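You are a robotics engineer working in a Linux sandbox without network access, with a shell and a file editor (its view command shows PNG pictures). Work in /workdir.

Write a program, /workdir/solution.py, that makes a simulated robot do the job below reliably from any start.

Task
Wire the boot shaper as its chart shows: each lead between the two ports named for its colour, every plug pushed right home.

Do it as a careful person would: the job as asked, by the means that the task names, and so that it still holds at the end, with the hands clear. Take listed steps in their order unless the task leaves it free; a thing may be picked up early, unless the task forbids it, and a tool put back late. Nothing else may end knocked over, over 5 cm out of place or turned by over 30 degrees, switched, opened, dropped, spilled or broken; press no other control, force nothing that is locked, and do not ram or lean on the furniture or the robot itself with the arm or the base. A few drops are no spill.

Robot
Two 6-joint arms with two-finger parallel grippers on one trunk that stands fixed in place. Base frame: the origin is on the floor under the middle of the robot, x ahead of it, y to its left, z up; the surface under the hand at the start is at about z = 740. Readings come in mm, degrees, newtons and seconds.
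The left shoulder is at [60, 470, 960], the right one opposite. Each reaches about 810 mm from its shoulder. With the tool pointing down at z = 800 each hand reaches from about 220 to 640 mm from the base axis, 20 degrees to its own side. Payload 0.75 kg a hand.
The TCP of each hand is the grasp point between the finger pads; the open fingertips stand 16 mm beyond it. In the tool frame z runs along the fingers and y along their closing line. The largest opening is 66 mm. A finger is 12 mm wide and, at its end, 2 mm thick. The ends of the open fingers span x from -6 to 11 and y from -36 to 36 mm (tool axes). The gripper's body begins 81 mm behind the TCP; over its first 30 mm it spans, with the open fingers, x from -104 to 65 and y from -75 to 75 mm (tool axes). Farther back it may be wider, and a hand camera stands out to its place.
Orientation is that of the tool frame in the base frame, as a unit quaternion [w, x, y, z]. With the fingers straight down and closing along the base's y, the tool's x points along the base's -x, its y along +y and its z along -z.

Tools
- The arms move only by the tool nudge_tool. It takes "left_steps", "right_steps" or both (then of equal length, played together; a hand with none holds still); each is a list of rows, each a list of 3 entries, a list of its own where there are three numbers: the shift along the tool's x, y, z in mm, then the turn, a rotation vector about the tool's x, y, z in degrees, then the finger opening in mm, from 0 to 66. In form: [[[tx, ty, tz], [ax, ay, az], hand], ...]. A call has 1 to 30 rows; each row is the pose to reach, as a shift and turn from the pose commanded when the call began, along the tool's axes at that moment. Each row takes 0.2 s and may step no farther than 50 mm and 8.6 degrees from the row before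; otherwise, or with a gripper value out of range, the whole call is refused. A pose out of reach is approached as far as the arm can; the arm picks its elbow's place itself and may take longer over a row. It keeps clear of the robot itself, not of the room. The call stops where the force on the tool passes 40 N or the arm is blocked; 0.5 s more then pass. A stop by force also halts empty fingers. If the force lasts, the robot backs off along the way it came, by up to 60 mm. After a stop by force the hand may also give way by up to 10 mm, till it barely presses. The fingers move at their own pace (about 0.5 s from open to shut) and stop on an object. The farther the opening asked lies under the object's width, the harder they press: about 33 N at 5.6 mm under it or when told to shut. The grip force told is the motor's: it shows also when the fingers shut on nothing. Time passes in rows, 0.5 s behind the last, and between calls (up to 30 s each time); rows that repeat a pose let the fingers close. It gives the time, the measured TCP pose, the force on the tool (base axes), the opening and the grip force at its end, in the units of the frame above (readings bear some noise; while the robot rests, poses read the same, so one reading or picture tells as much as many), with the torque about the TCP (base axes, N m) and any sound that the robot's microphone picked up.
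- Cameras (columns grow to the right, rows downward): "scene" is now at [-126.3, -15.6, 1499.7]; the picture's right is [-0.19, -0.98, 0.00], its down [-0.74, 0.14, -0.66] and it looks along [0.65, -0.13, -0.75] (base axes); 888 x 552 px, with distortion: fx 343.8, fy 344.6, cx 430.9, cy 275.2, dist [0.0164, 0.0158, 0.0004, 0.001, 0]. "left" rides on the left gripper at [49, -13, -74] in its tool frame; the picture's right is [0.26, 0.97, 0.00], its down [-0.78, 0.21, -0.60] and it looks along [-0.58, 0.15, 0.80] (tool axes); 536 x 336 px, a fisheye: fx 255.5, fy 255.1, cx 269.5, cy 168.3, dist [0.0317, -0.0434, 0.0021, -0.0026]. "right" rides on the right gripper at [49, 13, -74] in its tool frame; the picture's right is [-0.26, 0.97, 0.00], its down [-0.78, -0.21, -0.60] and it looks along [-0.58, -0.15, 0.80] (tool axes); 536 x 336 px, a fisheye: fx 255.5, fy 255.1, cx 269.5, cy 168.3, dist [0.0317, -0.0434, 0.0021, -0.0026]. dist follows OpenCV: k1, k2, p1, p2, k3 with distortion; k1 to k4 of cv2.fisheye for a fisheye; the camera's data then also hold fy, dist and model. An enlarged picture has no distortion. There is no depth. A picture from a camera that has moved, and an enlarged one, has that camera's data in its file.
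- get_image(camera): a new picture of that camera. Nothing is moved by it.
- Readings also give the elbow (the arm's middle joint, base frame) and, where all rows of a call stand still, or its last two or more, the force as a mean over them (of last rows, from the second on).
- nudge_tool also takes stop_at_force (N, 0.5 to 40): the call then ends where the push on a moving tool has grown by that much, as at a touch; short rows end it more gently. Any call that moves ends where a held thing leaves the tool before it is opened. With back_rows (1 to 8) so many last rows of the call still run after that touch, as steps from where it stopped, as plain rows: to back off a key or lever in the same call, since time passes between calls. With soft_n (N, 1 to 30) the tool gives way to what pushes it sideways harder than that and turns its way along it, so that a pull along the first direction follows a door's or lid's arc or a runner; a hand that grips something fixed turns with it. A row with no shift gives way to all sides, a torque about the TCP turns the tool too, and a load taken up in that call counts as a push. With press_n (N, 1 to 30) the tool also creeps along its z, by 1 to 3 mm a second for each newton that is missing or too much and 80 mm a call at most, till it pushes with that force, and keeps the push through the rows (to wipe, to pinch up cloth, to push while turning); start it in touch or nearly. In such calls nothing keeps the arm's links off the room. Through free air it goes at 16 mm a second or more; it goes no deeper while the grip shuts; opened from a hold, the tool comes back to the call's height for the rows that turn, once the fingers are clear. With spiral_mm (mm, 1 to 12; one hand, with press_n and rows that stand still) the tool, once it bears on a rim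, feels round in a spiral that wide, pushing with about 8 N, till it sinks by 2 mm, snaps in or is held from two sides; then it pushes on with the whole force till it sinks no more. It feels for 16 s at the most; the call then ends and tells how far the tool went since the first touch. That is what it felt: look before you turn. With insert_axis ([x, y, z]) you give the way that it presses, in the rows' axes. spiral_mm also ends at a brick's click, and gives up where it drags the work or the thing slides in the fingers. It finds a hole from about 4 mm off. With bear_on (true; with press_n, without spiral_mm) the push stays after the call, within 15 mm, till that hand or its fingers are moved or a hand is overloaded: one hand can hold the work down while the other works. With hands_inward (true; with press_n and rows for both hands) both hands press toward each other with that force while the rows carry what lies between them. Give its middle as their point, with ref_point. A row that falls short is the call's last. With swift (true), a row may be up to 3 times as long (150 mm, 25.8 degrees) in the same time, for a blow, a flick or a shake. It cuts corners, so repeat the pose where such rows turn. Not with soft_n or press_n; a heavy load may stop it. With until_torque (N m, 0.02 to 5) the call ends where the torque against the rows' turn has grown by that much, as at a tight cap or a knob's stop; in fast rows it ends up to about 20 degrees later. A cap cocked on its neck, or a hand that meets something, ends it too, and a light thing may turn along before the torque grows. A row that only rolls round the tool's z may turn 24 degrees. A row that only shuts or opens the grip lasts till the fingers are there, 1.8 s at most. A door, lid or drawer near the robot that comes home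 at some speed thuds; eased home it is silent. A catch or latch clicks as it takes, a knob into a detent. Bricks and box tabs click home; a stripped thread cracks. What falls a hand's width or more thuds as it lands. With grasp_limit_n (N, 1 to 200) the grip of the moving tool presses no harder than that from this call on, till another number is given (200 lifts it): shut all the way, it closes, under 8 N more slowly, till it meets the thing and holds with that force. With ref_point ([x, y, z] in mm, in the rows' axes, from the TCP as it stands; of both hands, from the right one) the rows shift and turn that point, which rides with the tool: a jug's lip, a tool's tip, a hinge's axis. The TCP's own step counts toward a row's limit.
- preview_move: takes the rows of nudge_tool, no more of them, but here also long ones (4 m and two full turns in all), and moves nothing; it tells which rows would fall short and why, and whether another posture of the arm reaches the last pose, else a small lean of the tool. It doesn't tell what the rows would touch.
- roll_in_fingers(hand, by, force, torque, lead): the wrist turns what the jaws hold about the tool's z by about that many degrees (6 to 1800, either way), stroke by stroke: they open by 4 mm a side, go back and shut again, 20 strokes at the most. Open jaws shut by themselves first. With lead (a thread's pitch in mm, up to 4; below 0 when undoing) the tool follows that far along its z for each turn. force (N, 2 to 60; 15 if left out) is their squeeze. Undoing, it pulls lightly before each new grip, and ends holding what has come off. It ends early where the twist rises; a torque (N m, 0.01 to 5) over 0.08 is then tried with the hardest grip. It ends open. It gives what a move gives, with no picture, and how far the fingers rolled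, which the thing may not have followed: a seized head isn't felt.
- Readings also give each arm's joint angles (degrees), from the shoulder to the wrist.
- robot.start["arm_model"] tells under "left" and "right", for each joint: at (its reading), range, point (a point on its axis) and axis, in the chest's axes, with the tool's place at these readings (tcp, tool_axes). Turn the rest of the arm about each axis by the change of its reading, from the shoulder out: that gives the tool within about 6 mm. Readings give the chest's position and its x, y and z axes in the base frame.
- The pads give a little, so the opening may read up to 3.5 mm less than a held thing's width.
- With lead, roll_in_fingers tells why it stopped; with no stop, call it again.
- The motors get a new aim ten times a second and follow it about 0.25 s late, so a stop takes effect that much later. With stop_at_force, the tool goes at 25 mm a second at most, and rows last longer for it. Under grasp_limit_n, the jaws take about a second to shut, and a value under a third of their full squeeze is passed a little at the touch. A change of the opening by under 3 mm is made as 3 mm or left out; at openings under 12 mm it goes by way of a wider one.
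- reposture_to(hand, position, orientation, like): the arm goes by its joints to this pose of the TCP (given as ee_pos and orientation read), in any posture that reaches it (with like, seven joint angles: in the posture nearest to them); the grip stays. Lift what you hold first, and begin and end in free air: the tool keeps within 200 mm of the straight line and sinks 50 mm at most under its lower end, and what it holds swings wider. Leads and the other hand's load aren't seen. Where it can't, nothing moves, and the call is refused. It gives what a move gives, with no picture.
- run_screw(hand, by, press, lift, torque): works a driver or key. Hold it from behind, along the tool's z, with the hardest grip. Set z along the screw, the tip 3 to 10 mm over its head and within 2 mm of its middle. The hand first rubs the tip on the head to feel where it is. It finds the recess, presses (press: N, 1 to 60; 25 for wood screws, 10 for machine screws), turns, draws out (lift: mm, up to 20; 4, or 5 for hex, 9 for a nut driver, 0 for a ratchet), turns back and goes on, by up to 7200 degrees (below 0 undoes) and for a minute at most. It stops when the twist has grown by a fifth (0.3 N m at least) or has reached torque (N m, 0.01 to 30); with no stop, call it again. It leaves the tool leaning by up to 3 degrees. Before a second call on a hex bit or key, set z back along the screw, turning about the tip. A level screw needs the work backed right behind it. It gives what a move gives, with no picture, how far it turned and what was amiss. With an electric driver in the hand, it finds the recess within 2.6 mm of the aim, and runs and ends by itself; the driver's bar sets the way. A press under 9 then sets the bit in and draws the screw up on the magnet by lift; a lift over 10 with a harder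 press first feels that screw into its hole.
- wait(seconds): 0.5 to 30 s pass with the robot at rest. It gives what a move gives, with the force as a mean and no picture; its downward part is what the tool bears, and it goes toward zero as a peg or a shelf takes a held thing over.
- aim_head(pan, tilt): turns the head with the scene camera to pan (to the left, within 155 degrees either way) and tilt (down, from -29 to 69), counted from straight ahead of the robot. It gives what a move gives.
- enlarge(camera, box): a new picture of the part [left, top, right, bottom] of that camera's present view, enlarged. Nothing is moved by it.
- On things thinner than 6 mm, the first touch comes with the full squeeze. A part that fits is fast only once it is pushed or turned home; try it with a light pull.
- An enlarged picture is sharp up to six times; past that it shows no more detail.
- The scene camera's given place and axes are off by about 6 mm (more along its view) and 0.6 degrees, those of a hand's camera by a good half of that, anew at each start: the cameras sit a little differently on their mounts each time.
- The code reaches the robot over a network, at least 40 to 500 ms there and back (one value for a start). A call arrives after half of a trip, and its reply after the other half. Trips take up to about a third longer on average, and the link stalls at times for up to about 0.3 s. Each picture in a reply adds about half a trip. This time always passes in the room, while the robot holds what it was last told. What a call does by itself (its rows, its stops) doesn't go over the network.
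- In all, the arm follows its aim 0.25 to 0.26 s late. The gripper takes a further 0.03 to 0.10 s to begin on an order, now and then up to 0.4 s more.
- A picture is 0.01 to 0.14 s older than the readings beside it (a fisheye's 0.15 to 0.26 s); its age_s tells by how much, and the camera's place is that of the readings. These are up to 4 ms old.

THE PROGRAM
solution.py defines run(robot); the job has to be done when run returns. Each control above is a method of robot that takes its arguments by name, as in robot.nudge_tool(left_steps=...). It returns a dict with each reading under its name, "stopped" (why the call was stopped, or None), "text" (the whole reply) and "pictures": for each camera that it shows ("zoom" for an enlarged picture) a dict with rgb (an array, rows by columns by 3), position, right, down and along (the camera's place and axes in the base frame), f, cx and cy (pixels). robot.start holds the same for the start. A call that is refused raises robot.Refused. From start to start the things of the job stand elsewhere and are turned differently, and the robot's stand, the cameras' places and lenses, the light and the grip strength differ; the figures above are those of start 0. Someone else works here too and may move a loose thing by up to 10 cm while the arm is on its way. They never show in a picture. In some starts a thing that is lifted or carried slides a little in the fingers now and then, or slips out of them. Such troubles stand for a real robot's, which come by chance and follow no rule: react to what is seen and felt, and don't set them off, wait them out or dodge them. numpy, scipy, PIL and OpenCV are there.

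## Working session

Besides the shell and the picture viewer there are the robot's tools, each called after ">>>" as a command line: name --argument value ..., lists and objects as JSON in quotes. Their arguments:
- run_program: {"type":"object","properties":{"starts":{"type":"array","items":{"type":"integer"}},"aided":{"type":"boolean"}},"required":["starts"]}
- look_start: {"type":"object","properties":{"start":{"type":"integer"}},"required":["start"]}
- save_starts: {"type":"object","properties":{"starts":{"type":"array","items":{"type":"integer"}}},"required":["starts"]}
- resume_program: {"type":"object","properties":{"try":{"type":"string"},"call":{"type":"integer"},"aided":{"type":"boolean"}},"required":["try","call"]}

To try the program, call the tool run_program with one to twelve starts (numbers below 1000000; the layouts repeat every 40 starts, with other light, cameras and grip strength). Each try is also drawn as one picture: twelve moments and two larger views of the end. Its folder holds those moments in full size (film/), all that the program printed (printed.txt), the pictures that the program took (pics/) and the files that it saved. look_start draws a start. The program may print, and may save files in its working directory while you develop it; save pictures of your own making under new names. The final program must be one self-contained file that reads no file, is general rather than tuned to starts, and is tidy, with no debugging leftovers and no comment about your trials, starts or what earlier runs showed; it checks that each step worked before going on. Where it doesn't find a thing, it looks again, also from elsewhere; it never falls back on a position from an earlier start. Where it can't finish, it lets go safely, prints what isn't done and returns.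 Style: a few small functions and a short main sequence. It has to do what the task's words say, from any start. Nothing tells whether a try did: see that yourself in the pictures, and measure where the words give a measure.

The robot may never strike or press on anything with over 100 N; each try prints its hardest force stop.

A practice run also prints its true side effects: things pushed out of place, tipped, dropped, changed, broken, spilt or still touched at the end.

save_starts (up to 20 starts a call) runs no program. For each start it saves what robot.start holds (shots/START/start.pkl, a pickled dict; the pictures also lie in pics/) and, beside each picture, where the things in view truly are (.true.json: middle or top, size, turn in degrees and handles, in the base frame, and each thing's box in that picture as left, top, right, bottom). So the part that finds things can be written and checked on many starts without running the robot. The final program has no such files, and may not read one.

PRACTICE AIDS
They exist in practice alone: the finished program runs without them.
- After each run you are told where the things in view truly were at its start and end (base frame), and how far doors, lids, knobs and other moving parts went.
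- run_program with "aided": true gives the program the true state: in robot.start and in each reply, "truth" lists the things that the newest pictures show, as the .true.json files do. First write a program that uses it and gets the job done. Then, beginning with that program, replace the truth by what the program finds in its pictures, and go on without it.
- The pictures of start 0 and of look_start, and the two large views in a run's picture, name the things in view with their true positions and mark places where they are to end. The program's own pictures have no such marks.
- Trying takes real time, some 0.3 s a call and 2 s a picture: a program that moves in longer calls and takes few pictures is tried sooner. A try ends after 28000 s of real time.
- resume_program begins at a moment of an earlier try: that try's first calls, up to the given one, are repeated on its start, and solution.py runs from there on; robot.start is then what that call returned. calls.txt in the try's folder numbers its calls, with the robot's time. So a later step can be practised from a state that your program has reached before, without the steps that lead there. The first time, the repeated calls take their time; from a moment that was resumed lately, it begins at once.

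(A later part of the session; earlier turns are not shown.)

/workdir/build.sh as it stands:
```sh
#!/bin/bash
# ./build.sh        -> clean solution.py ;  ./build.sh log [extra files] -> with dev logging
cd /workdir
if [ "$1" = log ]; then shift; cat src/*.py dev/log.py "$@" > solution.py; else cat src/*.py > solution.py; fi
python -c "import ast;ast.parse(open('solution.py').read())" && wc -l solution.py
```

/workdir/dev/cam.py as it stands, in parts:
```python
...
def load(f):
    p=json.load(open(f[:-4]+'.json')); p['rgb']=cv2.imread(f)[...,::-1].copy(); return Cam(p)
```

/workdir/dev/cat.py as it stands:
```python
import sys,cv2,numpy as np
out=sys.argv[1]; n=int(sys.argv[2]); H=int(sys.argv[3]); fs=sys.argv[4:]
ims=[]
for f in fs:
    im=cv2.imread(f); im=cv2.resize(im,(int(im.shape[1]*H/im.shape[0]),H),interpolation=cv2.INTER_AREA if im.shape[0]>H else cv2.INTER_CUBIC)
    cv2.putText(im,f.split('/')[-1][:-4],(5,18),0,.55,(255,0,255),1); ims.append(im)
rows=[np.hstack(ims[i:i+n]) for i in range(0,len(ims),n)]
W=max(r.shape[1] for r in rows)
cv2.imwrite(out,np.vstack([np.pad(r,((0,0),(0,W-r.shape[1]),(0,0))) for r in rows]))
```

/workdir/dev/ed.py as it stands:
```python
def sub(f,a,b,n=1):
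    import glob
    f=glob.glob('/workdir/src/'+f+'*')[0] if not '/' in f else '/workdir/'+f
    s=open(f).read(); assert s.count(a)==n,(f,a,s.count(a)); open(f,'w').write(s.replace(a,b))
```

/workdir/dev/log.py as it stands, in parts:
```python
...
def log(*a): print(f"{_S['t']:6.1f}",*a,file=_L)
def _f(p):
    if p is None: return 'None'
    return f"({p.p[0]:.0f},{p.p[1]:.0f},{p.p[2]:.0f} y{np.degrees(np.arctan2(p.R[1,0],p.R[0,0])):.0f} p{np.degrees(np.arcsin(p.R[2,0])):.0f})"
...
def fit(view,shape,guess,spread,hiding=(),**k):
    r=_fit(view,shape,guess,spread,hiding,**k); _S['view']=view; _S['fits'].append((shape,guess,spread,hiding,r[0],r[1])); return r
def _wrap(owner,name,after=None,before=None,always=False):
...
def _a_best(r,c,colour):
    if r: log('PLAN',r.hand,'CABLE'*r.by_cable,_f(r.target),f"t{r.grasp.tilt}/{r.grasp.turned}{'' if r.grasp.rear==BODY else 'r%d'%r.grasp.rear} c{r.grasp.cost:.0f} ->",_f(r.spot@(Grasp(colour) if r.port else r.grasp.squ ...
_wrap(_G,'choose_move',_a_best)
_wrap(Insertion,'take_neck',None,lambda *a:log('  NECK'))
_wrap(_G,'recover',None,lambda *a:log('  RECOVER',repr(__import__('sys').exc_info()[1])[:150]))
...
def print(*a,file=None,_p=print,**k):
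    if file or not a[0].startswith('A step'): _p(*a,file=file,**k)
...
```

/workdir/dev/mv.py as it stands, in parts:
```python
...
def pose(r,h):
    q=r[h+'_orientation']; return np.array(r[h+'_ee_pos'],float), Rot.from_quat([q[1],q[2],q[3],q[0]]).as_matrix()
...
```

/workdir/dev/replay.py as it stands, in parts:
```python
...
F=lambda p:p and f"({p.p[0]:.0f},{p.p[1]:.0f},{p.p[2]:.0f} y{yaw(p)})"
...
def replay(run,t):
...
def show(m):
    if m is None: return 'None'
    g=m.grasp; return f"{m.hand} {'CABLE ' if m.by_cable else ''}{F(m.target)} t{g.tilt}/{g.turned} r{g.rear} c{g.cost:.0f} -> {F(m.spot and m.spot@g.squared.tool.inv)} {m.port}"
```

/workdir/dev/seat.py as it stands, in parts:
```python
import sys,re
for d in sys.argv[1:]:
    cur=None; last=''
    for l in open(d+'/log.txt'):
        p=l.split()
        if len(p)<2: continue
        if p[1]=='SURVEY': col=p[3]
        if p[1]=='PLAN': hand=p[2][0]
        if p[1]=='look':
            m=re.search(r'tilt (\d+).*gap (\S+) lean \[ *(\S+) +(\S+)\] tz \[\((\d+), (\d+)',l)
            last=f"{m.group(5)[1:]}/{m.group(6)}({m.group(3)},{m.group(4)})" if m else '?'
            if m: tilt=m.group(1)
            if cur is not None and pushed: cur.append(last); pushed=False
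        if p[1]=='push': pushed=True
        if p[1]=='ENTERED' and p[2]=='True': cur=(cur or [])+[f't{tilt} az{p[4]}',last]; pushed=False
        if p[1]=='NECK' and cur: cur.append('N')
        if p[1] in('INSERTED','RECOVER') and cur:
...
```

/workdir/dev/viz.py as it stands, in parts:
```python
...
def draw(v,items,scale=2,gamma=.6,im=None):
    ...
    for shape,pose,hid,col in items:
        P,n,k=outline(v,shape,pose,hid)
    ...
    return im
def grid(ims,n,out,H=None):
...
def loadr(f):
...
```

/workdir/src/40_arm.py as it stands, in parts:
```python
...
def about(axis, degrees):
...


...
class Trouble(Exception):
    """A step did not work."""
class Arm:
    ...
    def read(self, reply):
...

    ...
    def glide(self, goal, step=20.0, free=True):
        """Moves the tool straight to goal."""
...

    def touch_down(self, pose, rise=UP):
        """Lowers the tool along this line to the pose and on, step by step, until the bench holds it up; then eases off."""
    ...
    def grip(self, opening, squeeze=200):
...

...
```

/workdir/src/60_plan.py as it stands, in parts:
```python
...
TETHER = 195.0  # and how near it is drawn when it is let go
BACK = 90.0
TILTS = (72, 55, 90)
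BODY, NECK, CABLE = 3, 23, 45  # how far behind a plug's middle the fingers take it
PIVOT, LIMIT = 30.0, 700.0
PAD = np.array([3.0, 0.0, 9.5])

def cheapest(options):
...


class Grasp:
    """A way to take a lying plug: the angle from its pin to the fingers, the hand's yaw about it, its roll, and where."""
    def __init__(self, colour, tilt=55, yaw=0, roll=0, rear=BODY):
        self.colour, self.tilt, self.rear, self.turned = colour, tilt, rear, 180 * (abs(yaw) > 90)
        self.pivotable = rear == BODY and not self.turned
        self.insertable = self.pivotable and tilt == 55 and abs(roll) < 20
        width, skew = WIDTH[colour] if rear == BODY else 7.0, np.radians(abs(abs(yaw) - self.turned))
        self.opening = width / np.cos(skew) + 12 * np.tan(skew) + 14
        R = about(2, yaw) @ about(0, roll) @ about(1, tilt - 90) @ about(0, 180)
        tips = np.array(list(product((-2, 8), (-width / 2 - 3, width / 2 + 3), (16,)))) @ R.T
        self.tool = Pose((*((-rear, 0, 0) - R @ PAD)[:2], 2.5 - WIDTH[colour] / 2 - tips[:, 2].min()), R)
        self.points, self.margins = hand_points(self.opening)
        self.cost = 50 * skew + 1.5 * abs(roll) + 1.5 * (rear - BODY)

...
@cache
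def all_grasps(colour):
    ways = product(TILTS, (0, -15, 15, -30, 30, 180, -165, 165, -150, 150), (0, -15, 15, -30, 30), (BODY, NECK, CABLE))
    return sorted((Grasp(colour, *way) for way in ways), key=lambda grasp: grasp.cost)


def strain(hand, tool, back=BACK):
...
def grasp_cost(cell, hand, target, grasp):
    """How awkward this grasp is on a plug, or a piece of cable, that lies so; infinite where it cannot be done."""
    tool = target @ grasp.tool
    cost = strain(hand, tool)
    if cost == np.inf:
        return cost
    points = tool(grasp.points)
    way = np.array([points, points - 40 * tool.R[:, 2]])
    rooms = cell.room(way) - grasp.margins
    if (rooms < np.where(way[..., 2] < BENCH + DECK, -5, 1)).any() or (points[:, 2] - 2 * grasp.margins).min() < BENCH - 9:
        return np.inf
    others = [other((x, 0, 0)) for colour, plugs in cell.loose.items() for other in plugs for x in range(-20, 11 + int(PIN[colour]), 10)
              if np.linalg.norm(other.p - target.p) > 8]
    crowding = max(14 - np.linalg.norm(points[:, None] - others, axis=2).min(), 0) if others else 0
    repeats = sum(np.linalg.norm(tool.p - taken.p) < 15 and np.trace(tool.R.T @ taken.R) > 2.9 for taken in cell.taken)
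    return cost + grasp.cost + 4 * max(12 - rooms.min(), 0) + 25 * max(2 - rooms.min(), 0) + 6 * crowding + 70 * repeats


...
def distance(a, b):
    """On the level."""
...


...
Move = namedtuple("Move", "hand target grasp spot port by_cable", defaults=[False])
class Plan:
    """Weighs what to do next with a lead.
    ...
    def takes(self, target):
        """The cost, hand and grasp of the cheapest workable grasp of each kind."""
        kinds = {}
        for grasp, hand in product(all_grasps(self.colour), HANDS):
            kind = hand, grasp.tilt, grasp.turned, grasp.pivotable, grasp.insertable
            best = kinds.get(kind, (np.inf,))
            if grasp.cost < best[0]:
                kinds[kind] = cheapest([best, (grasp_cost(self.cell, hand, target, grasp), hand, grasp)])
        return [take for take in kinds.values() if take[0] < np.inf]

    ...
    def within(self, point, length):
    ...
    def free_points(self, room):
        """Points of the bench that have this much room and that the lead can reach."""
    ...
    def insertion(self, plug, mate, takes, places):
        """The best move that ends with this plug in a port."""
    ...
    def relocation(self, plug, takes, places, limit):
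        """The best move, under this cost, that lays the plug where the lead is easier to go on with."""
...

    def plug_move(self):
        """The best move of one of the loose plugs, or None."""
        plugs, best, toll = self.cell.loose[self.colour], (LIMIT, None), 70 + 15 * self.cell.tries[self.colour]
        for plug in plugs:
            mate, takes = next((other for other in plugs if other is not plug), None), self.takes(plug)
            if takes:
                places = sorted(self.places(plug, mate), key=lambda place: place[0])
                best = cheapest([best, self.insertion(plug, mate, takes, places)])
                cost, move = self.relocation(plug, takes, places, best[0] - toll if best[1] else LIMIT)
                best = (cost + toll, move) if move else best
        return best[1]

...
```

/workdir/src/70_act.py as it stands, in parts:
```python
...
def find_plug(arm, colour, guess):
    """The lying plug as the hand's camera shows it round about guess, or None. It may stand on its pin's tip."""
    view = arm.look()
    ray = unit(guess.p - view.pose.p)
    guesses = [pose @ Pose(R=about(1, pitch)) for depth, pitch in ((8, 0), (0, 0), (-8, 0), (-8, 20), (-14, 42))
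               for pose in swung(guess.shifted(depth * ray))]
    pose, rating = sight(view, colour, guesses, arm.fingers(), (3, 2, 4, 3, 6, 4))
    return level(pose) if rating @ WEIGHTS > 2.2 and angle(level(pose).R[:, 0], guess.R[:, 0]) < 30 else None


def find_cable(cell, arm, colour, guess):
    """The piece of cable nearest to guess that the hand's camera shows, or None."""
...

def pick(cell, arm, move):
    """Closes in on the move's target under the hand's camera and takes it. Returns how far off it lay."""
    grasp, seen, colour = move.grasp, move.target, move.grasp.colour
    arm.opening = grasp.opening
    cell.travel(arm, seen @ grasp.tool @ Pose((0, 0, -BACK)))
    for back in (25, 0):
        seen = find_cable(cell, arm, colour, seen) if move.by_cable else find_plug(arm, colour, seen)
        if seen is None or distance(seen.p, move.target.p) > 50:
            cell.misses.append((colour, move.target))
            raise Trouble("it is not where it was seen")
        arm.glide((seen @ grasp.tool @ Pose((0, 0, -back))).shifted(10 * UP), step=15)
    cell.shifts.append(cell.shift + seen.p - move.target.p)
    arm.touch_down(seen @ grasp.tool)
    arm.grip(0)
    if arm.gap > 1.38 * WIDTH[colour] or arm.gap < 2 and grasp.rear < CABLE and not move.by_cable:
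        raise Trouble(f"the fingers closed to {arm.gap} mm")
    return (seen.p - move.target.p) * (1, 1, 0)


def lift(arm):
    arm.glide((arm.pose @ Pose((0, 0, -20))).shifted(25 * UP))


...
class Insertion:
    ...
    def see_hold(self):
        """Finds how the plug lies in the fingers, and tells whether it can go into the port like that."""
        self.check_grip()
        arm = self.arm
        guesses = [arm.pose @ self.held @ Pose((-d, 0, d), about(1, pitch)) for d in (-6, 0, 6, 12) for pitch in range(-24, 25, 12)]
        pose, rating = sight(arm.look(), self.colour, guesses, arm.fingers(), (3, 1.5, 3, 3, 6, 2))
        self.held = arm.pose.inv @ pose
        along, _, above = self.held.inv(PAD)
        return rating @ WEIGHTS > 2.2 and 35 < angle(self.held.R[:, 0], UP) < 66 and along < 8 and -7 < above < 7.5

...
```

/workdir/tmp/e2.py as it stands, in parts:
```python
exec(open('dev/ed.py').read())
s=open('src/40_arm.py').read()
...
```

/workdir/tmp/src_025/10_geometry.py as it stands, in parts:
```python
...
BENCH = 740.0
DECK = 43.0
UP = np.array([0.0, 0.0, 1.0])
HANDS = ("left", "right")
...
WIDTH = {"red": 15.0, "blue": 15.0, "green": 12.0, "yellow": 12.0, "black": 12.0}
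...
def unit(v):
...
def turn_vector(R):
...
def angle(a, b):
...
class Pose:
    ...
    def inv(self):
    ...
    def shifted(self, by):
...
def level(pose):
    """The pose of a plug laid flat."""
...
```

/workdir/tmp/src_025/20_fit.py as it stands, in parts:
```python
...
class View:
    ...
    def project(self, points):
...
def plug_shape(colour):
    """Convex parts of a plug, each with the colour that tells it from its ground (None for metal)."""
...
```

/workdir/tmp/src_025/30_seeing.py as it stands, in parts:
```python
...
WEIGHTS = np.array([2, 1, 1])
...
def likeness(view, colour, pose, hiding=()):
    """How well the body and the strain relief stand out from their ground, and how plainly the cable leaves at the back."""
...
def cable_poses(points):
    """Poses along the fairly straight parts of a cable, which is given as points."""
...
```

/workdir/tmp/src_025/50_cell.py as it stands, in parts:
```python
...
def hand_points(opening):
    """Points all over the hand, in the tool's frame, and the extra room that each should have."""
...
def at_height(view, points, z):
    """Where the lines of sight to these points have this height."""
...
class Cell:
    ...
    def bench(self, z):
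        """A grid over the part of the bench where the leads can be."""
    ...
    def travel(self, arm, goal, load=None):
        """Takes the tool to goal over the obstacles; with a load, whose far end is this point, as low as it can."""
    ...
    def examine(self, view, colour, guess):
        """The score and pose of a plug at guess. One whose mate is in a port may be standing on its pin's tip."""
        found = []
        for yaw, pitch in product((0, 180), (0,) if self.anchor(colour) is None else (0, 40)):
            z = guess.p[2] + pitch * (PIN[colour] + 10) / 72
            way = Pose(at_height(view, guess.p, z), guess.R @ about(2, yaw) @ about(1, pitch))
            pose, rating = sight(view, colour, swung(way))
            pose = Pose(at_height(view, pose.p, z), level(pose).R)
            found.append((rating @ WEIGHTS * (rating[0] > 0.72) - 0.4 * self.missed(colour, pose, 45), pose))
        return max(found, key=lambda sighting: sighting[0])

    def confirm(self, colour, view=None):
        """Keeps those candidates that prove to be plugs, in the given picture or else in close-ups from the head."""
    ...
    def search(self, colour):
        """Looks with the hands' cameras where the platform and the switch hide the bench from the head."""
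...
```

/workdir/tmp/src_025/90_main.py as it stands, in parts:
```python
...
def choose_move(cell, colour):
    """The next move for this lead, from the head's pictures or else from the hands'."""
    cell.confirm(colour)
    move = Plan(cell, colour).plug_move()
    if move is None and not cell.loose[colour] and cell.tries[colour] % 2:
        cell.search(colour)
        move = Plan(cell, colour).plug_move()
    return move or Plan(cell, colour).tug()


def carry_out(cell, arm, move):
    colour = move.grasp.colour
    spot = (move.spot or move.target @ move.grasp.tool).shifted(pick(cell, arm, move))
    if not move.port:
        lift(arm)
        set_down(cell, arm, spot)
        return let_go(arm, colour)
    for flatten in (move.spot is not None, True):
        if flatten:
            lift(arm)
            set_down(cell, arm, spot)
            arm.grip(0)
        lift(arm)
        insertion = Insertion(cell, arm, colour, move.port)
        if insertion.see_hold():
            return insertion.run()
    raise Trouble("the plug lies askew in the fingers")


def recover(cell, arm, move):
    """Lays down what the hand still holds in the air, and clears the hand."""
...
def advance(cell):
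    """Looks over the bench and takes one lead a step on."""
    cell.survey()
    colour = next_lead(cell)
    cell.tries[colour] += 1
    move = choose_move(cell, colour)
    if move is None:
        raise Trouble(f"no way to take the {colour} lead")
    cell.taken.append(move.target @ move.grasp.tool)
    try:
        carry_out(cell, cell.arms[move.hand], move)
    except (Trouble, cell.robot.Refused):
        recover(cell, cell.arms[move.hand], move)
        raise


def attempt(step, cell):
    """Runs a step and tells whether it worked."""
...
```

View /workdir/tmp/a.png

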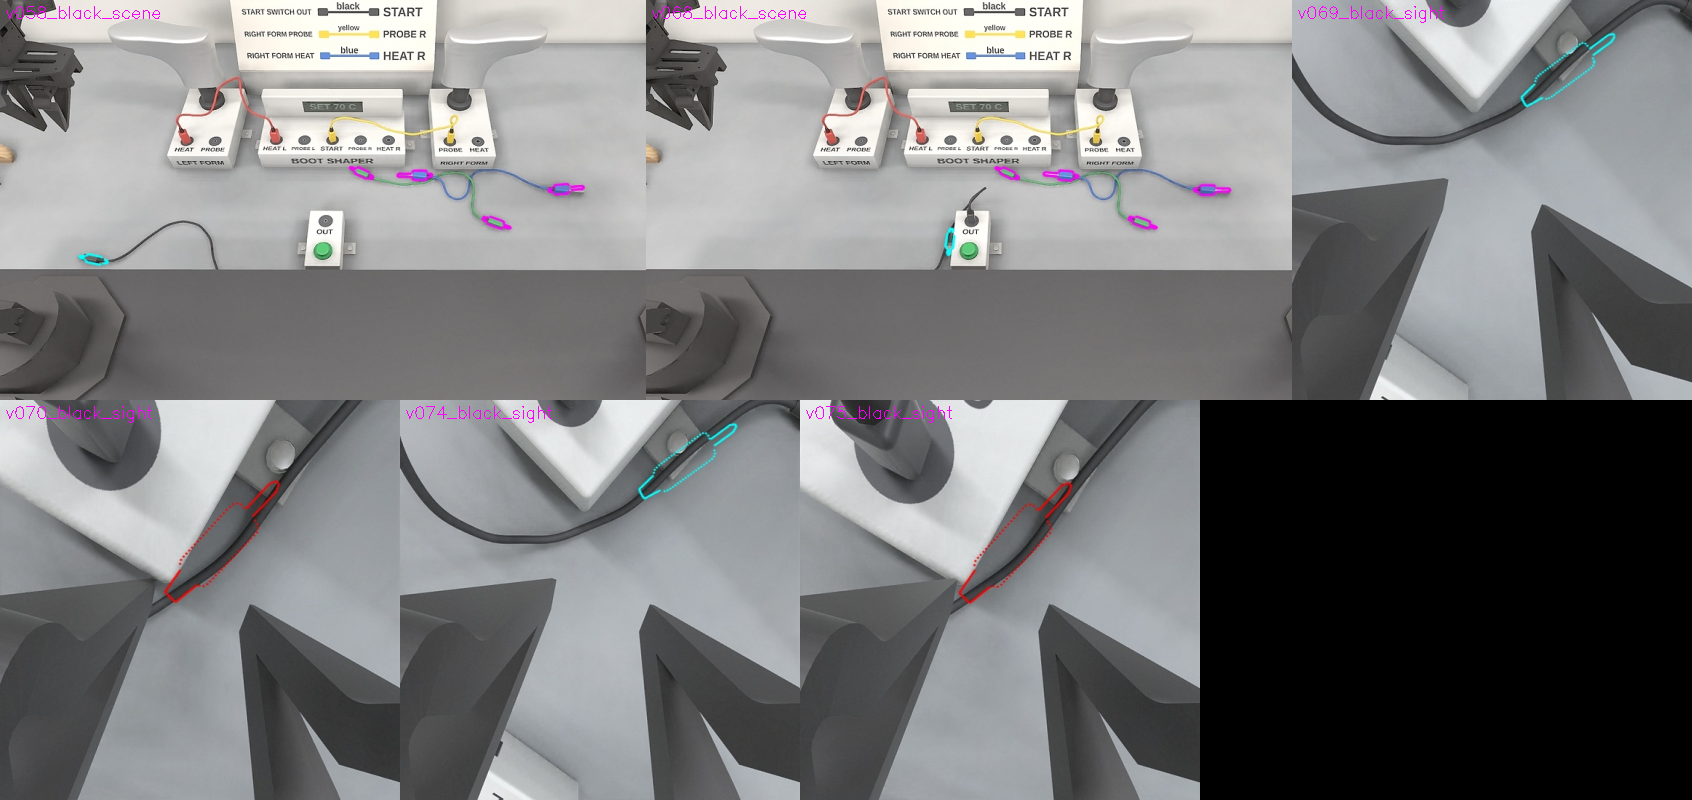

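```bash
cd /workdir && cat > tmp/e.py <<'EOF'
exec(open('dev/ed.py').read())
sub('70','-7 < above < 7.5','-10 < above < 7.5')
sub('60',"BODY, NECK, CABLE = 3, 23, 45  #","BODY, NECK, CABLE, NOSE = 3, 23, 45, -24  #")
sub('60',"PIVOT, LIMIT = 30.0, 700.0","PIVOT, SWEEP, LIMIT = 30.0, 300.0, 700.0  # costs")
sub('60',"PAD = np.array([3.0, 0.0, 9.5])","PAD, TIP = np.array([3.0, 0.0, 9.5]), np.array([3.0, 0.0, 16.0])")
sub('60','''abs(roll) < 20
''','''abs(roll) < 20
        self.kind = tilt, self.turned, self.pivotable, self.insertable
''')
sub('60',"1.5 * (rear - BODY)","1.5 * abs(rear - BODY)")
sub('60','''@cache
def all_grasps(colour):
    ways = product(TILTS, (0, -15, 15, -30, 30, 180, -165, 165, -150, 150), (0, -15, 15, -30, 30), (BODY, NECK, CABLE))
    return sorted((Grasp(colour, *way) for way in ways), key=lambda grasp: grasp.cost)
''','''class Poke:
    """A way to set the shut fingertips on top of a lying plug."""

    def __init__(self, colour, tilt, yaw, roll):
        self.colour, self.kind, self.opening, self.cost = colour, None, 30.0, 90 - tilt + abs(roll)
        R = about(2, yaw) @ Grasp(colour, tilt, 0, roll).tool.R
        self.tool = Pose(UP * (WIDTH[colour] / 2 + 2) - R @ TIP, R)
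        self.points, self.margins = hand_points(0.0)


@cache
def all_grasps(colour):
    ways = product(TILTS, (0, -15, 15, -30, 30, 180, -165, 165, -150, 150), (0, -15, 15, -30, 30), (BODY, NECK, CABLE, NOSE))
    return sorted((Grasp(colour, *way) for way in ways), key=lambda grasp: grasp.cost)


@cache
def all_pokes(colour):
    return [Poke(colour, *way) for way in product(TILTS, range(0, 360, 30), (0, -15, 15, -30, 30))]
''')
sub('60',"(rooms < np.where(way[..., 2] < BENCH + DECK, -5, 1)).any()","rooms.min() < -1")
sub('60',"+ 70 * repeats\n",'''+ 120 * repeats


def adjusted(cell, hand, target, grasp, seen):
    """The best grasp of this kind, for which the hand need not turn much, on a target that proves to point as seen."""
    planned, target = target @ grasp.tool, Pose(target.p, seen.R)
    if grasp.kind is None or angle(planned.R[:, 1], (target @ grasp.tool).R[:, 1]) < 6:
        return grasp
    cost, grasp = cheapest((grasp_cost(cell, hand, target, other) + np.linalg.norm(turn_vector(planned.R.T @ target.R @ other.tool.R)) / 2, other)
                           for other in all_grasps(grasp.colour) if other.kind == grasp.kind)
    if cost == np.inf:
        raise Trouble("there is no room for the hand")
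    return grasp
''')
sub('60',"kind = hand, grasp.tilt, grasp.turned, grasp.pivotable, grasp.insertable","kind = hand, grasp.kind")
s=open('src/60_plan.py').read()
a=s.index('    def plug_move(self)')
s=s[:a]+'''    def sweep(self, plug):
        """The best move that slides this plug, under the shut fingertips, to where there is room round it."""
        cell, room = self.cell, self.cell.room(plug.p)
        points = [point for point in self.free_points(55) if distance(point, plug.p) > 40 and self.within(point, TETHER + 30)
                  and cell.room(np.linspace(plug.p, point, 12)).min() > min(room, 10) - 2]
        best = (np.inf, None)
        for point in sorted(points, key=lambda point: distance(point, plug.p))[:2]:
            laid = Pose(point, plug.R)
            for poke, hand in product(all_pokes(self.colour), HANDS):
                cost = SWEEP + grasp_cost(cell, hand, plug, poke)
                if cost < best[0] and grasp_cost(cell, hand, laid, poke) < np.inf:
                    best = (cost, Move(hand, plug, poke, laid @ poke.tool, None))
        return best

    def plug_move(self):
        """The best move of one of the loose plugs, or None."""
        plugs, best, toll = self.cell.loose[self.colour], (LIMIT, None), 70 + 15 * self.cell.tries[self.colour]
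        for plug in plugs:
            mate, takes = next((other for other in plugs if other is not plug), None), self.takes(plug)
            if takes:
                places = sorted(self.places(plug, mate), key=lambda place: place[0])
                best = cheapest([best, self.insertion(plug, mate, takes, places)])
                cost, move = self.relocation(plug, takes, places, best[0] - toll if best[1] else LIMIT)
                best = (cost + toll, move) if move else best
        return cheapest([best] + [self.sweep(plug) for plug in plugs if best[0] > SWEEP and self.cell.room(plug.p) < 45])[1]

    def tug(self):
        """A move that takes the cable near an end that is hidden or hemmed in, and draws that end into the open; or None."""
        cell, plugs, best = self.cell, self.cell.loose[self.colour], (np.inf, None)
        points = cell.bench(BENCH + WIDTH[self.colour] / 2)[cell.cables[self.colour] > 0]
        if not len(points):
            return None
        if len(plugs) == len(self.ports):
            end = plugs[cell.tries[self.colour] % len(plugs)].p
        else:
            known = [plug.p for plug in plugs] + ([] if self.anchor is None else [self.anchor])
            end = points[(cell.room(points) - sum(np.linalg.norm(points - point, axis=1) for point in known)).argmin()]
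        shifts = sorted((point - end for point in self.free_points(70) if distance(point, end) > 70), key=np.linalg.norm)[:12]
        for piece in sorted(cable_poses(points), key=lambda piece: distance(piece.p, end)):
            far = (0.6 if self.anchor is None else 3) * abs(distance(piece.p, end) - 50)
            for (take, hand, grasp), shift in product(self.takes(piece) if far < best[0] else (), shifts):
                laid, cost = piece.shifted(shift * (1, 1, 0)), far + take + 0.3 * np.linalg.norm(shift) + (90 - grasp.tilt)
                if cost < best[0] and grasp.rear == BODY and (self.within(laid.p, 190) or not self.within(piece.p, distance(laid.p, self.anchor))):
                    best = cheapest([best, (cost + grasp_cost(cell, hand, laid, grasp), Move(hand, piece, grasp, laid @ grasp.tool, None, True))])
        return best[1]
'''
open('src/60_plan.py','w').write(s)
sub('50','''            pose = Pose(at_height(view, pose.p, z), level(pose).R)
''','''            pose = Pose((*at_height(view, pose.p, z)[:2], guess.p[2]), level(pose).R)
''')
sub('70',"if rating @ WEIGHTS > 2.2 and angle(level","if rating @ WEIGHTS > 2.2 and rating[0] > 0.7 and angle(level")
s=open('src/70_act.py').read()
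a=s.index('def pick(cell'); b=s.index('def lift(')
s=s[:a]+'''def close_in(cell, arm, move):
    """Closes in on the move's target under the hand's camera. Returns the grasp, and the target as seen."""
    grasp, seen, colour = move.grasp, move.target, move.grasp.colour
    arm.opening = grasp.opening
    cell.travel(arm, seen @ grasp.tool @ Pose((0, 0, -BACK)))
    for first in (True, False):
        seen = find_cable(cell, arm, colour, seen) if move.by_cable else find_plug(arm, colour, seen)
        if seen is None or distance(seen.p, move.target.p) > 50:
            cell.misses.append((colour, move.target))
            raise Trouble("it is not where it was seen")
        if first:
            grasp = adjusted(cell, arm.hand, move.target, grasp, seen)
            arm.opening = grasp.opening
            arm.glide((seen @ grasp.tool @ Pose((0, 0, -25))).shifted(10 * UP), step=15)
    cell.shifts.append(cell.shift + seen.p - move.target.p)
    return grasp, seen


def pick(cell, arm, move):
    """Takes the move's target from the bench. Returns how far off it lay."""
    grasp, seen = close_in(cell, arm, move)
    arm.glide((seen @ grasp.tool).shifted(10 * UP), step=15)
    arm.touch_down(seen @ grasp.tool)
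    arm.grip(0)
    if arm.gap > 1.38 * WIDTH[grasp.colour] or arm.gap < 2 and grasp.rear in (BODY, NECK) and not move.by_cable:
        raise Trouble(f"the fingers closed to {arm.gap} mm")
    return (seen.p - move.target.p) * (1, 1, 0)


def slide(cell, arm, move):
    """Sets the shut fingertips on the plug and slides it over the bench."""
    poke, seen = close_in(cell, arm, move)
    shift = (move.spot.p - (move.target @ poke.tool).p) * (1, 1, 0)
    tool = (Pose(seen.p, move.target.R) @ poke.tool).shifted(-2 * unit(shift))
    arm.grip(0)
    arm.glide(tool.shifted(10 * UP), step=15)
    arm.touch_down(tool)
    arm.glide(arm.pose.shifted(shift - 3 * UP), step=8, free=False)
    arm.glide(arm.pose.shifted(40 * UP))


'''+s[b:]
open('src/70_act.py','w').write(s)
sub('90','''    cell.confirm(colour)
    move = Plan(cell, colour).plug_move()
    if move is None and not cell.loose[colour] and cell.tries[colour] % 2:
        cell.search(colour)
        move = Plan(cell, colour).plug_move()
    return move or Plan(cell, colour).tug()
''','''    cell.confirm(colour)
    plan, seen = Plan(cell, colour), len(cell.loose[colour])
    if seen < len(plan.ports) == 2 and cell.tries[colour] % 3 and (move := plan.tug()):
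        return move
    if not seen and cell.tries[colour] % 2 == len(plan.ports) % 2 * 0 + 0 or not seen and not plan.tug():
        cell.search(colour)
    return plan.plug_move() or plan.tug()
''')
sub('90',"if not seen and cell.tries[colour] % 2 == len(plan.ports) % 2 * 0 + 0 or not seen and not plan.tug():","if not seen and (cell.tries[colour] % 3 != 1 or not plan.tug()):")
sub('90','''    colour = move.grasp.colour
    spot =''','''    colour = move.grasp.colour
    if isinstance(move.grasp, Poke):
        return slide(cell, arm, move)
    spot =''')
sub('90','''    cell.taken.append(move.target @ move.grasp.tool)
    try:''','''    try:''')
sub('90','''        recover(cell, cell.arms[move.hand], move)
        raise
''','''        recover(cell, cell.arms[move.hand], move)
        raise
    finally:
        cell.taken.append(move.target @ move.grasp.tool)
''')
sub('dev/log.py',"    if r: log('PLAN',","    if r and r.grasp.kind is None: log('PLAN',r.hand,'SWEEP',_f(r.target),f't0/0 c{r.grasp.cost} ->',_f(r.spot@r.grasp.tool.inv))\n    elif r: log('PLAN',")
sub('dev/log.py',"_wrap(Insertion,'take_neck'","_wrap(_G,'adjusted',lambda r,c,h,t,g,s:r is g or log('   adjusted c%.0f'%r.cost))\n_wrap(Insertion,'take_neck'")
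sub('dev/replay.py',"    g=m.grasp;","    if m.grasp.kind is None: return f'{m.hand} SWEEP {F(m.target)} c{m.grasp.cost} z{(m.target@m.grasp.tool).R[:,2]} -> {F(m.spot@m.grasp.tool.inv)}'\n    g=m.grasp;")
EOF
python tmp/e.py; cat > tmp/t.py <<'EOF'
exec(open('dev/replay.py').read())
for run,t in (('025_start31',211.9),('025_start22',540.3),('025_start12',469.6),('025_start9',926),('025_start31',526.4)):
    c,col=replay(run,t); t0=time.time(); P=Plan(c,col)
    print(run,col,[F(p) for p in c.loose[col]],'\n  move',show(P.plug_move()),'%.1fs'%(time.time()-t0),'\n  sweep',show(P.sweep(c.loose[col][0])[1]),'\n  tug',show(P.tug()))
EOF
python tmp/t.py; cat dev/sum.py | head -40; python - <<'EOF'
import re,glob
A=[]
for d in glob.glob('/workdir/runs/025_*'):
    for l in open(d+'/log.txt'):
        m=re.search(r'sight v\d+.*\[ *(\d+) +(-?\d+) +(-?\d+)\]$',l)
        if m and int(m.group(1))<88: A.append(d[-2:]+':'+'/'.join(m.groups()))
print(A)
EOF
```

```text
025_start31 blue ['(491,-105,748 y114)'] 
  move right (491,-105,748 y114) t72/180 r-24 c63 -> (388,-234,748 y142) None 0.5s 
  sweep right SWEEP (491,-105,748 y114) c30 z[ 0.5  -0.05 -0.87] -> (432,-174,748 y114) 
  tug right CABLE (494,-199,748 y51) t90/180 r3 c13 -> (436,-269,748 y36) None
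025_start22 green ['(534,-146,746 y-108)'] 
  move right (534,-146,746 y-108) t72/180 r-24 c63 -> (410,71,746 y-149) None 0.6s 
  sweep right SWEEP (534,-146,746 y-108) c30 z[ 0.48 -0.15 -0.87] -> (476,-139,746 y-108) 
  tug left CABLE (532,15,746 y48) t72/0 r3 c71 -> (454,-11,750 y18) None
025_start12 black ['(237,515,746 y78)'] 
  move left (237,515,746 y78) t90/0 r3 c45 -> (314,523,751 y77) START SWITCH OUT 0.5s 
  sweep left SWEEP (237,515,746 y78) c15 z[-0.25 -0.08 -0.97] -> (292,522,746 y78) 
  tug left CABLE (275,316,746 y-155) t90/0 r3 c0 -> (348,306,746 y-155) None
025_start9 green ['(579,181,789 y108)'] 
  move left (579,181,789 y108) t90/0 r-24 c99 -> (406,154,746 y130) None 0.4s 
  sweep None 
  tug left CABLE (554,111,746 y-143) t90/180 r3 c49 -> (405,113,748 y-113) None
025_start31 black ['(307,40,746 y102)'] 
  move right (307,40,746 y102) t90/0 r3 c0 -> (274,-234,751 y-157) START 0.5s 
  sweep left SWEEP (307,40,746 y102) c0 z[ 0.  0. -1.] -> (275,66,746 y102) 
  tug left CABLE (411,-39,746 y150) t90/0 r3 c58 -> (378,45,750 y165) None
import sys,re
V='-v' in sys.argv
for d in [a for a in sys.argv[1:] if a!='-v']:
    rows=[]; cur=None; end=''
    for l in open(d+'/log.txt'):
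        l=l.strip(); m=re.match(r'([\d.]+)\s+(\S+) ?(.*)',l)
        if not m: continue
        t,k,r=m.groups()
        if k=='SURVEY':
            p=r.split(); cur=dict(s=f"{float(t):.0f} {p[0]} {p[1][:3]}",bad=False,push=0,enter=0,kind='?',ent=False); rows.append(cur)
        elif cur is None: continue
        elif k=='SEARCH': cur['s']+=' search'; cur['bad']=True
        elif k=='PLAN':
            cur['s']+=' '+re.sub(r',7[4-9]\d | p-?0',lambda m:' ' if m.group(0)[0]==',' else '',re.sub(' +',' ',r)).replace('left','L').replace('right','R').replace(' FORM','F')
            goal=r.split('->')[1]; cur['kind']='T' if 'CABLE' in r else 'P' if '(' in goal and re.search('[A-Z]{4}',goal) else 'R' if '(' in goal else 'D'
        elif k=='push': cur['push' if cur['ent'] else 'enter']+=1
        elif k=='NECK': cur['s']+=' NECK'; cur['neck']=cur.get('neck','')+'n'
        elif k=='held' and 'False' in r: cur['s']+=' askew'; cur['neck']=cur.get('neck','')+'a'
        elif k=='ENTERED': cur['ent']=True
        elif k=='INSERTED': cur['s']+=f" OK e{cur['enter']} p{cur['push']}"
        elif k=='TROUBLE': cur['s']+=f" e{cur['enter']} p{cur['push']}"*(cur['enter']>0)+' !! '+r[9:-2][:60]; cur['bad']=True
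        elif k=='!' and 'passed its limit' in r: cur['s']+=' [40N]'
        elif k=='!' and 'thud' in r: cur['s']+=' [thud]'; cur['bad']=True
        elif k in('END','CRASH','CAPPED'): end+=l
    ok=sum(' OK' in r['s'] for r in rows)
    print('==',d,f'{ok}/10',' '.join(r['kind']+(f"{r['enter']}{r['push']}" if r['enter'] else '')+r.get('neck','')+'!'*r['bad']+'*'*('[40N]' in r['s']) for r in rows),'|',end)
    for r in rows:
        if V or r['bad']: print('  ',r['s'])
['12:47/69/75', '12:64/84/-19', '12:43/77/89', '12:66/81/-56', '31:85/80/98', 't9:79/93/87', 't9:45/85/72', 't9:55/89/93', 't5:46/83/99', 't5:56/73/98', 't5:46/68/90', 't5:70/24/59', '36:58/87/92', '36:56/87/94', '36:66/87/92', '36:74/88/96', '18:78/90/94', '18:77/85/96', 't0:72/74/92', 't0:79/85/99', 't0:83/85/100', 't0:42/86/98', 't0:49/85/91']
```

```bash
cd /workdir && python - <<'EOF'
import re,glob,subprocess
A=[]
for d in sorted(glob.glob('/workdir/runs/025_*')):
    for l in open(d+'/log.txt'):
        m=re.search(r'sight (v\d+).*\[ *(\d+) +(-?\d+) +(-?\d+)\]$',l)
        if m and int(m.group(2))<73 and not d.endswith('12'): A+=glob.glob(f'{d}/{m.group(1)}*.jpg')
subprocess.run(['python','dev/cat.py','tmp/a.png','6','280']+A)
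EOF
```

```text
(no output)
```

View /workdir/tmp/a.png

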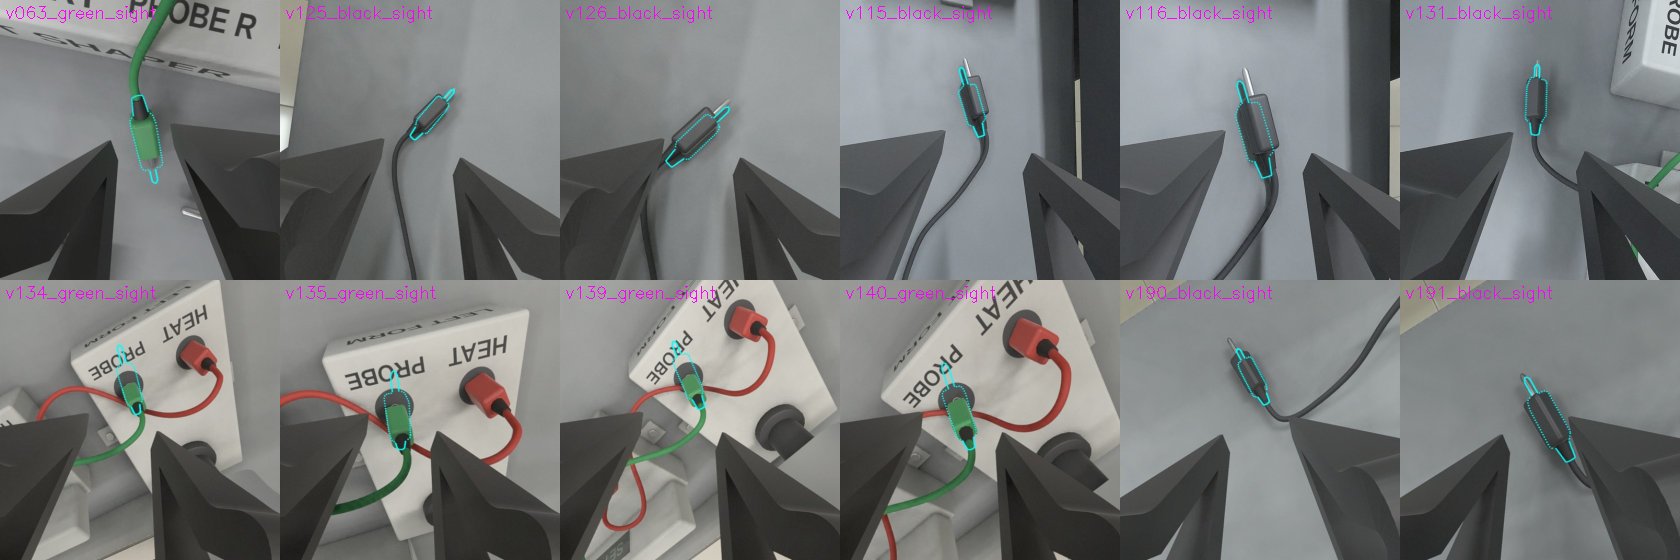

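```bash
cd /workdir && python - <<'EOF'
exec(open('dev/ed.py').read())
sub('70'," and rating[0] > 0.7 and"," and")
EOF
cat > tmp/t.py <<'EOF'
exec(open('dev/viz.py').read())
ims=[]
for f in ('025_start0/v125','025_start0/v126','025_start36/v115','025_start36/v116','025_start9/v190','025_start9/v191'):
    v,fits=loadr('runs/'+f); p,R,hid=pickle.load(open(glob.glob('runs/'+f+'*.vw')[0],'rb'))[2]; sh=plug_shape('black')
    best=max(fits,key=lambda x:(likeness(v,'black',x[3],hid)+x[4])@WEIGHTS); res=[]
    for y in (0,-2,2,-4,4):
      for x in (0,3):
        q,s=fit(v,sh,best[3]@Pose((x,y,0)),(1.5,1,3,3,6,4),hid); l=likeness(v,'black',q,hid); res.append(((l+s)@WEIGHTS,q,l,s))
    res.sort(key=lambda r:-r[0]); print(f[-9:],'old %.1f'%((likeness(v,'black',best[3],hid)+best[4])@WEIGHTS),best[4],'new %.1f'%res[0][0],res[0][2],res[0][3],best[3].inv(res[0][1].p))
    im=draw(v,[(sh,best[3],hid,(0,0,255)),(sh,res[0][1],hid,(0,255,0))],2); c=(v.project(best[3].p)*2).astype(int); ims.append(im[max(c[1]-170,0):c[1]+170,max(c[0]-150,0):c[0]+150])
grid(ims,6,'tmp/a.png')
EOF
python tmp/t.py
```

```text
art0/v125 old 5.4 [0.48 0.79 1.  ] new 5.9 [0.5  0.82 0.97] [0.59 0.89 1.  ] [-0.16 -0.36 -1.37]
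art0/v126 old 5.5 [0.45 0.89 0.96] new 5.5 [0.5  0.83 0.91] [0.45 0.88 0.97] [ 0.14  0.1  -0.61]
rt36/v115 old 5.7 [0.52 0.77 0.91] new 5.8 [0.58 0.88 0.94] [0.51 0.87 0.92] [-0.11  2.23  4.83]
rt36/v116 old 5.7 [0.48 0.95 0.9 ] new 5.7 [0.56 0.87 0.93] [0.47 0.98 0.91] [-0.06  0.35  0.89]
art9/v190 old 4.8 [0.3  0.91 0.83] new 5.4 [0.49 0.89 0.68] [0.47 0.94 0.98] [-1.38  0.45  3.37]
art9/v191 old 5.4 [0.52 0.54 0.88] new 6.4 [0.9  0.9  0.98] [0.62 0.59 0.88] [-0.56  1.27  2.78]
```

View /workdir/tmp/a.png

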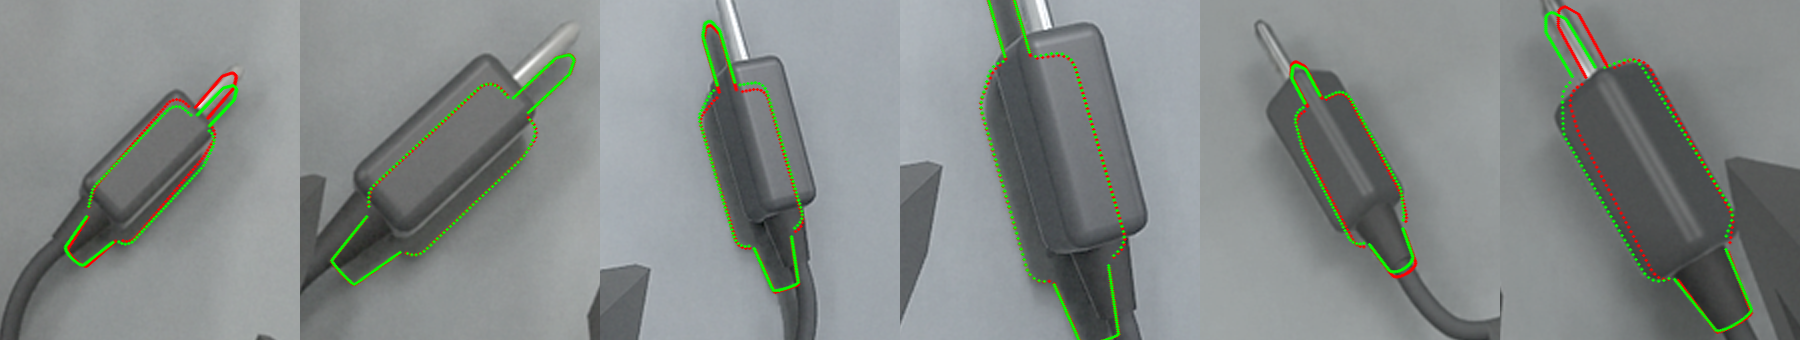

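```bash
cd /workdir && cat dev/few.py; cat > dev/sweep.py <<'EOF'
MOST_MOVES=3
_pm=Plan.plug_move
def _force(self):
    if sum(self.cell.tries.values())==2: return self.sweep(self.cell.loose[self.colour][0])[1] or _pm(self)
    return _pm(self)
Plan.plug_move=_force
EOF
./build.sh log dev/sweep.py
```

```text
MOST_MOVES=4
1577 solution.py
```

>>> run_program --starts '[12,31]' --aided true

```text
start 12: the program ran to its end; ended at 218 s after 104 calls; force stops 0; side effects: none; picture: runs/026_start12/film.png
truly, at the start (base frame, mm): red lead middle [406.0, 380.0, 748.0]; red plug middle [440.0, 531.0, 747.0], turned -111.0 degrees; red plug middle [355.0, 248.0, 747.0], turned -107.0 degrees; green lead middle [399.0, -111.0, 744.0]; green plug middle [429.0, 43.0, 746.0], turned 98.0 degrees; green plug middle [313.0, -212.0, 746.0], turned 39.0 degrees; black lead middle [270.0, 370.0, 743.0]; black plug middle [239.0, 516.0, 746.0], turned -23.0 degrees; black plug middle [201.0, 239.0, 746.0], turned -173.0 degrees; yellow lead middle [258.0, -152.0, 743.0]; yellow plug middle [206.0, -14.0, 746.0], turned -9.0 degrees; yellow plug middle [216.0, -293.0, 746.0], turned -172.0 degrees; blue lead middle [409.0, -201.0, 743.0]; blue plug middle [423.0, -64.0, 747.0], turned -106.0 degrees; blue plug middle [387.0, -358.0, 747.0], turned -120.0 degrees
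truly, at the end (base frame, mm): red lead middle [500.0, 298.0, 863.0]; red plug middle [479.0, 390.0, 789.0], turned 22.0 degrees; red plug middle [482.0, 212.0, 789.0], turned 177.0 degrees; green lead middle [399.0, -111.0, 744.0]; green plug middle [429.0, 43.0, 746.0], turned 98.0 degrees; green plug middle [313.0, -212.0, 746.0], turned 39.0 degrees; black lead middle [270.0, 370.0, 743.0]; black plug middle [239.0, 516.0, 746.0], turned -23.0 degrees; yellow lead middle [258.0, -152.0, 743.0]; yellow plug middle [206.0, -14.0, 746.0], turned -9.0 degrees; yellow plug middle [216.0, -293.0, 746.0], turned -172.0 degrees; blue lead middle [409.0, -201.0, 743.0]; blue plug middle [423.0, -64.0, 747.0], turned -106.0 degrees; blue plug middle [387.0, -358.0, 747.0], turned -120.0 degrees; spares box lid flap middle [372.0, -577.0, 741.0], turned to 0.0 degrees (shut 90.0, open 0.0); spares box left lid wing middle [244.0, -677.0, 741.0], turned to 0.0 degrees (shut 90.0, open 0.0)
truly, parts that move: spares box lid flap turns from 90 (shut) to 0 (open) degrees: 0 at the start, 0 to 0 on the way, 0 at the end; spares box left lid wing turns from 90 (shut) to 0 (open) degrees: 0 at the start, 0 to 0 on the way, 0 at the end
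Not done: the blue lead is not home in RIGHT FORM HEAT.
Not done: the blue lead is not home in HEAT R.
Not done: the yellow lead is not home in RIGHT FORM PROBE.
Not done: the yellow lead is not home in PROBE R.
Not done: the green lead is not home in LEFT FORM PROBE.
Not done: the green lead is not home in PROBE L.
Not done: the black lead is not home in START SWITCH OUT.
Not done: the black lead is not home in START.

start 31: the program ran to its end; ended at 174 s after 95 calls; force stops 1, the hardest at 40 N; side effects: none; picture: runs/026_start31/film.png
truly, at the start (base frame, mm): red lead middle [470.0, 303.0, 743.0]; red plug middle [408.0, 439.0, 747.0], turned -68.0 degrees; red plug middle [440.0, 144.0, 747.0], turned -93.0 degrees; green lead middle [426.0, -226.0, 743.0]; green plug middle [402.0, -80.0, 746.0], turned -20.0 degrees; green plug middle [358.0, -357.0, 746.0], turned 176.0 degrees; black lead middle [336.0, 296.0, 743.0]; black plug middle [245.0, 414.0, 746.0], turned 2.0 degrees; black plug middle [331.0, 147.0, 746.0], turned -147.0 degrees; yellow lead middle [307.0, -283.0, 743.0]; yellow plug middle [268.0, -140.0, 746.0], turned -18.0 degrees; yellow plug middle [253.0, -420.0, 746.0], turned -174.0 degrees; blue lead middle [476.0, -320.0, 783.0]; blue plug middle [480.0, -173.0, 747.0], turned 28.0 degrees; blue plug middle [512.0, -467.0, 747.0], turned 161.0 degrees
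truly, at the end (base frame, mm): red lead middle [543.0, 150.0, 872.0]; red plug middle [532.0, 62.0, 789.0], turned -2.0 degrees; red plug middle [529.0, 240.0, 789.0], turned 177.0 degrees; green lead middle [426.0, -226.0, 743.0]; green plug middle [402.0, -80.0, 746.0], turned -20.0 degrees; green plug middle [358.0, -357.0, 746.0], turned 176.0 degrees; black lead middle [336.0, 296.0, 743.0]; black plug middle [245.0, 414.0, 746.0], turned 2.0 degrees; black plug middle [331.0, 147.0, 746.0], turned -147.0 degrees; yellow lead middle [307.0, -283.0, 743.0]; yellow plug middle [268.0, -140.0, 746.0], turned -18.0 degrees; yellow plug middle [253.0, -420.0, 746.0], turned -174.0 degrees; blue lead middle [476.0, -320.0, 783.0]; blue plug middle [480.0, -173.0, 747.0], turned 28.0 degrees; blue plug middle [512.0, -467.0, 747.0], turned 161.0 degrees; pressure stud middle [267.0, 631.0, 758.0], turned -90.0 degrees
truly, parts that move: spares box lid flap turns from 90 (shut) to 0 (open) degrees: 0 at the start, 0 to 0 on the way, 0 at the end
Not done: the blue lead is not home in RIGHT FORM HEAT.
Not done: the blue lead is not home in HEAT R.
Not done: the yellow lead is not home in RIGHT FORM PROBE.
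Not done: the yellow lead is not home in PROBE R.
Not done: the green lead is not home in LEFT FORM PROBE.
Not done: the green lead is not home in PROBE L.
Not done: the black lead is not home in START SWITCH OUT.
Not done: the black lead is not home in START.
```

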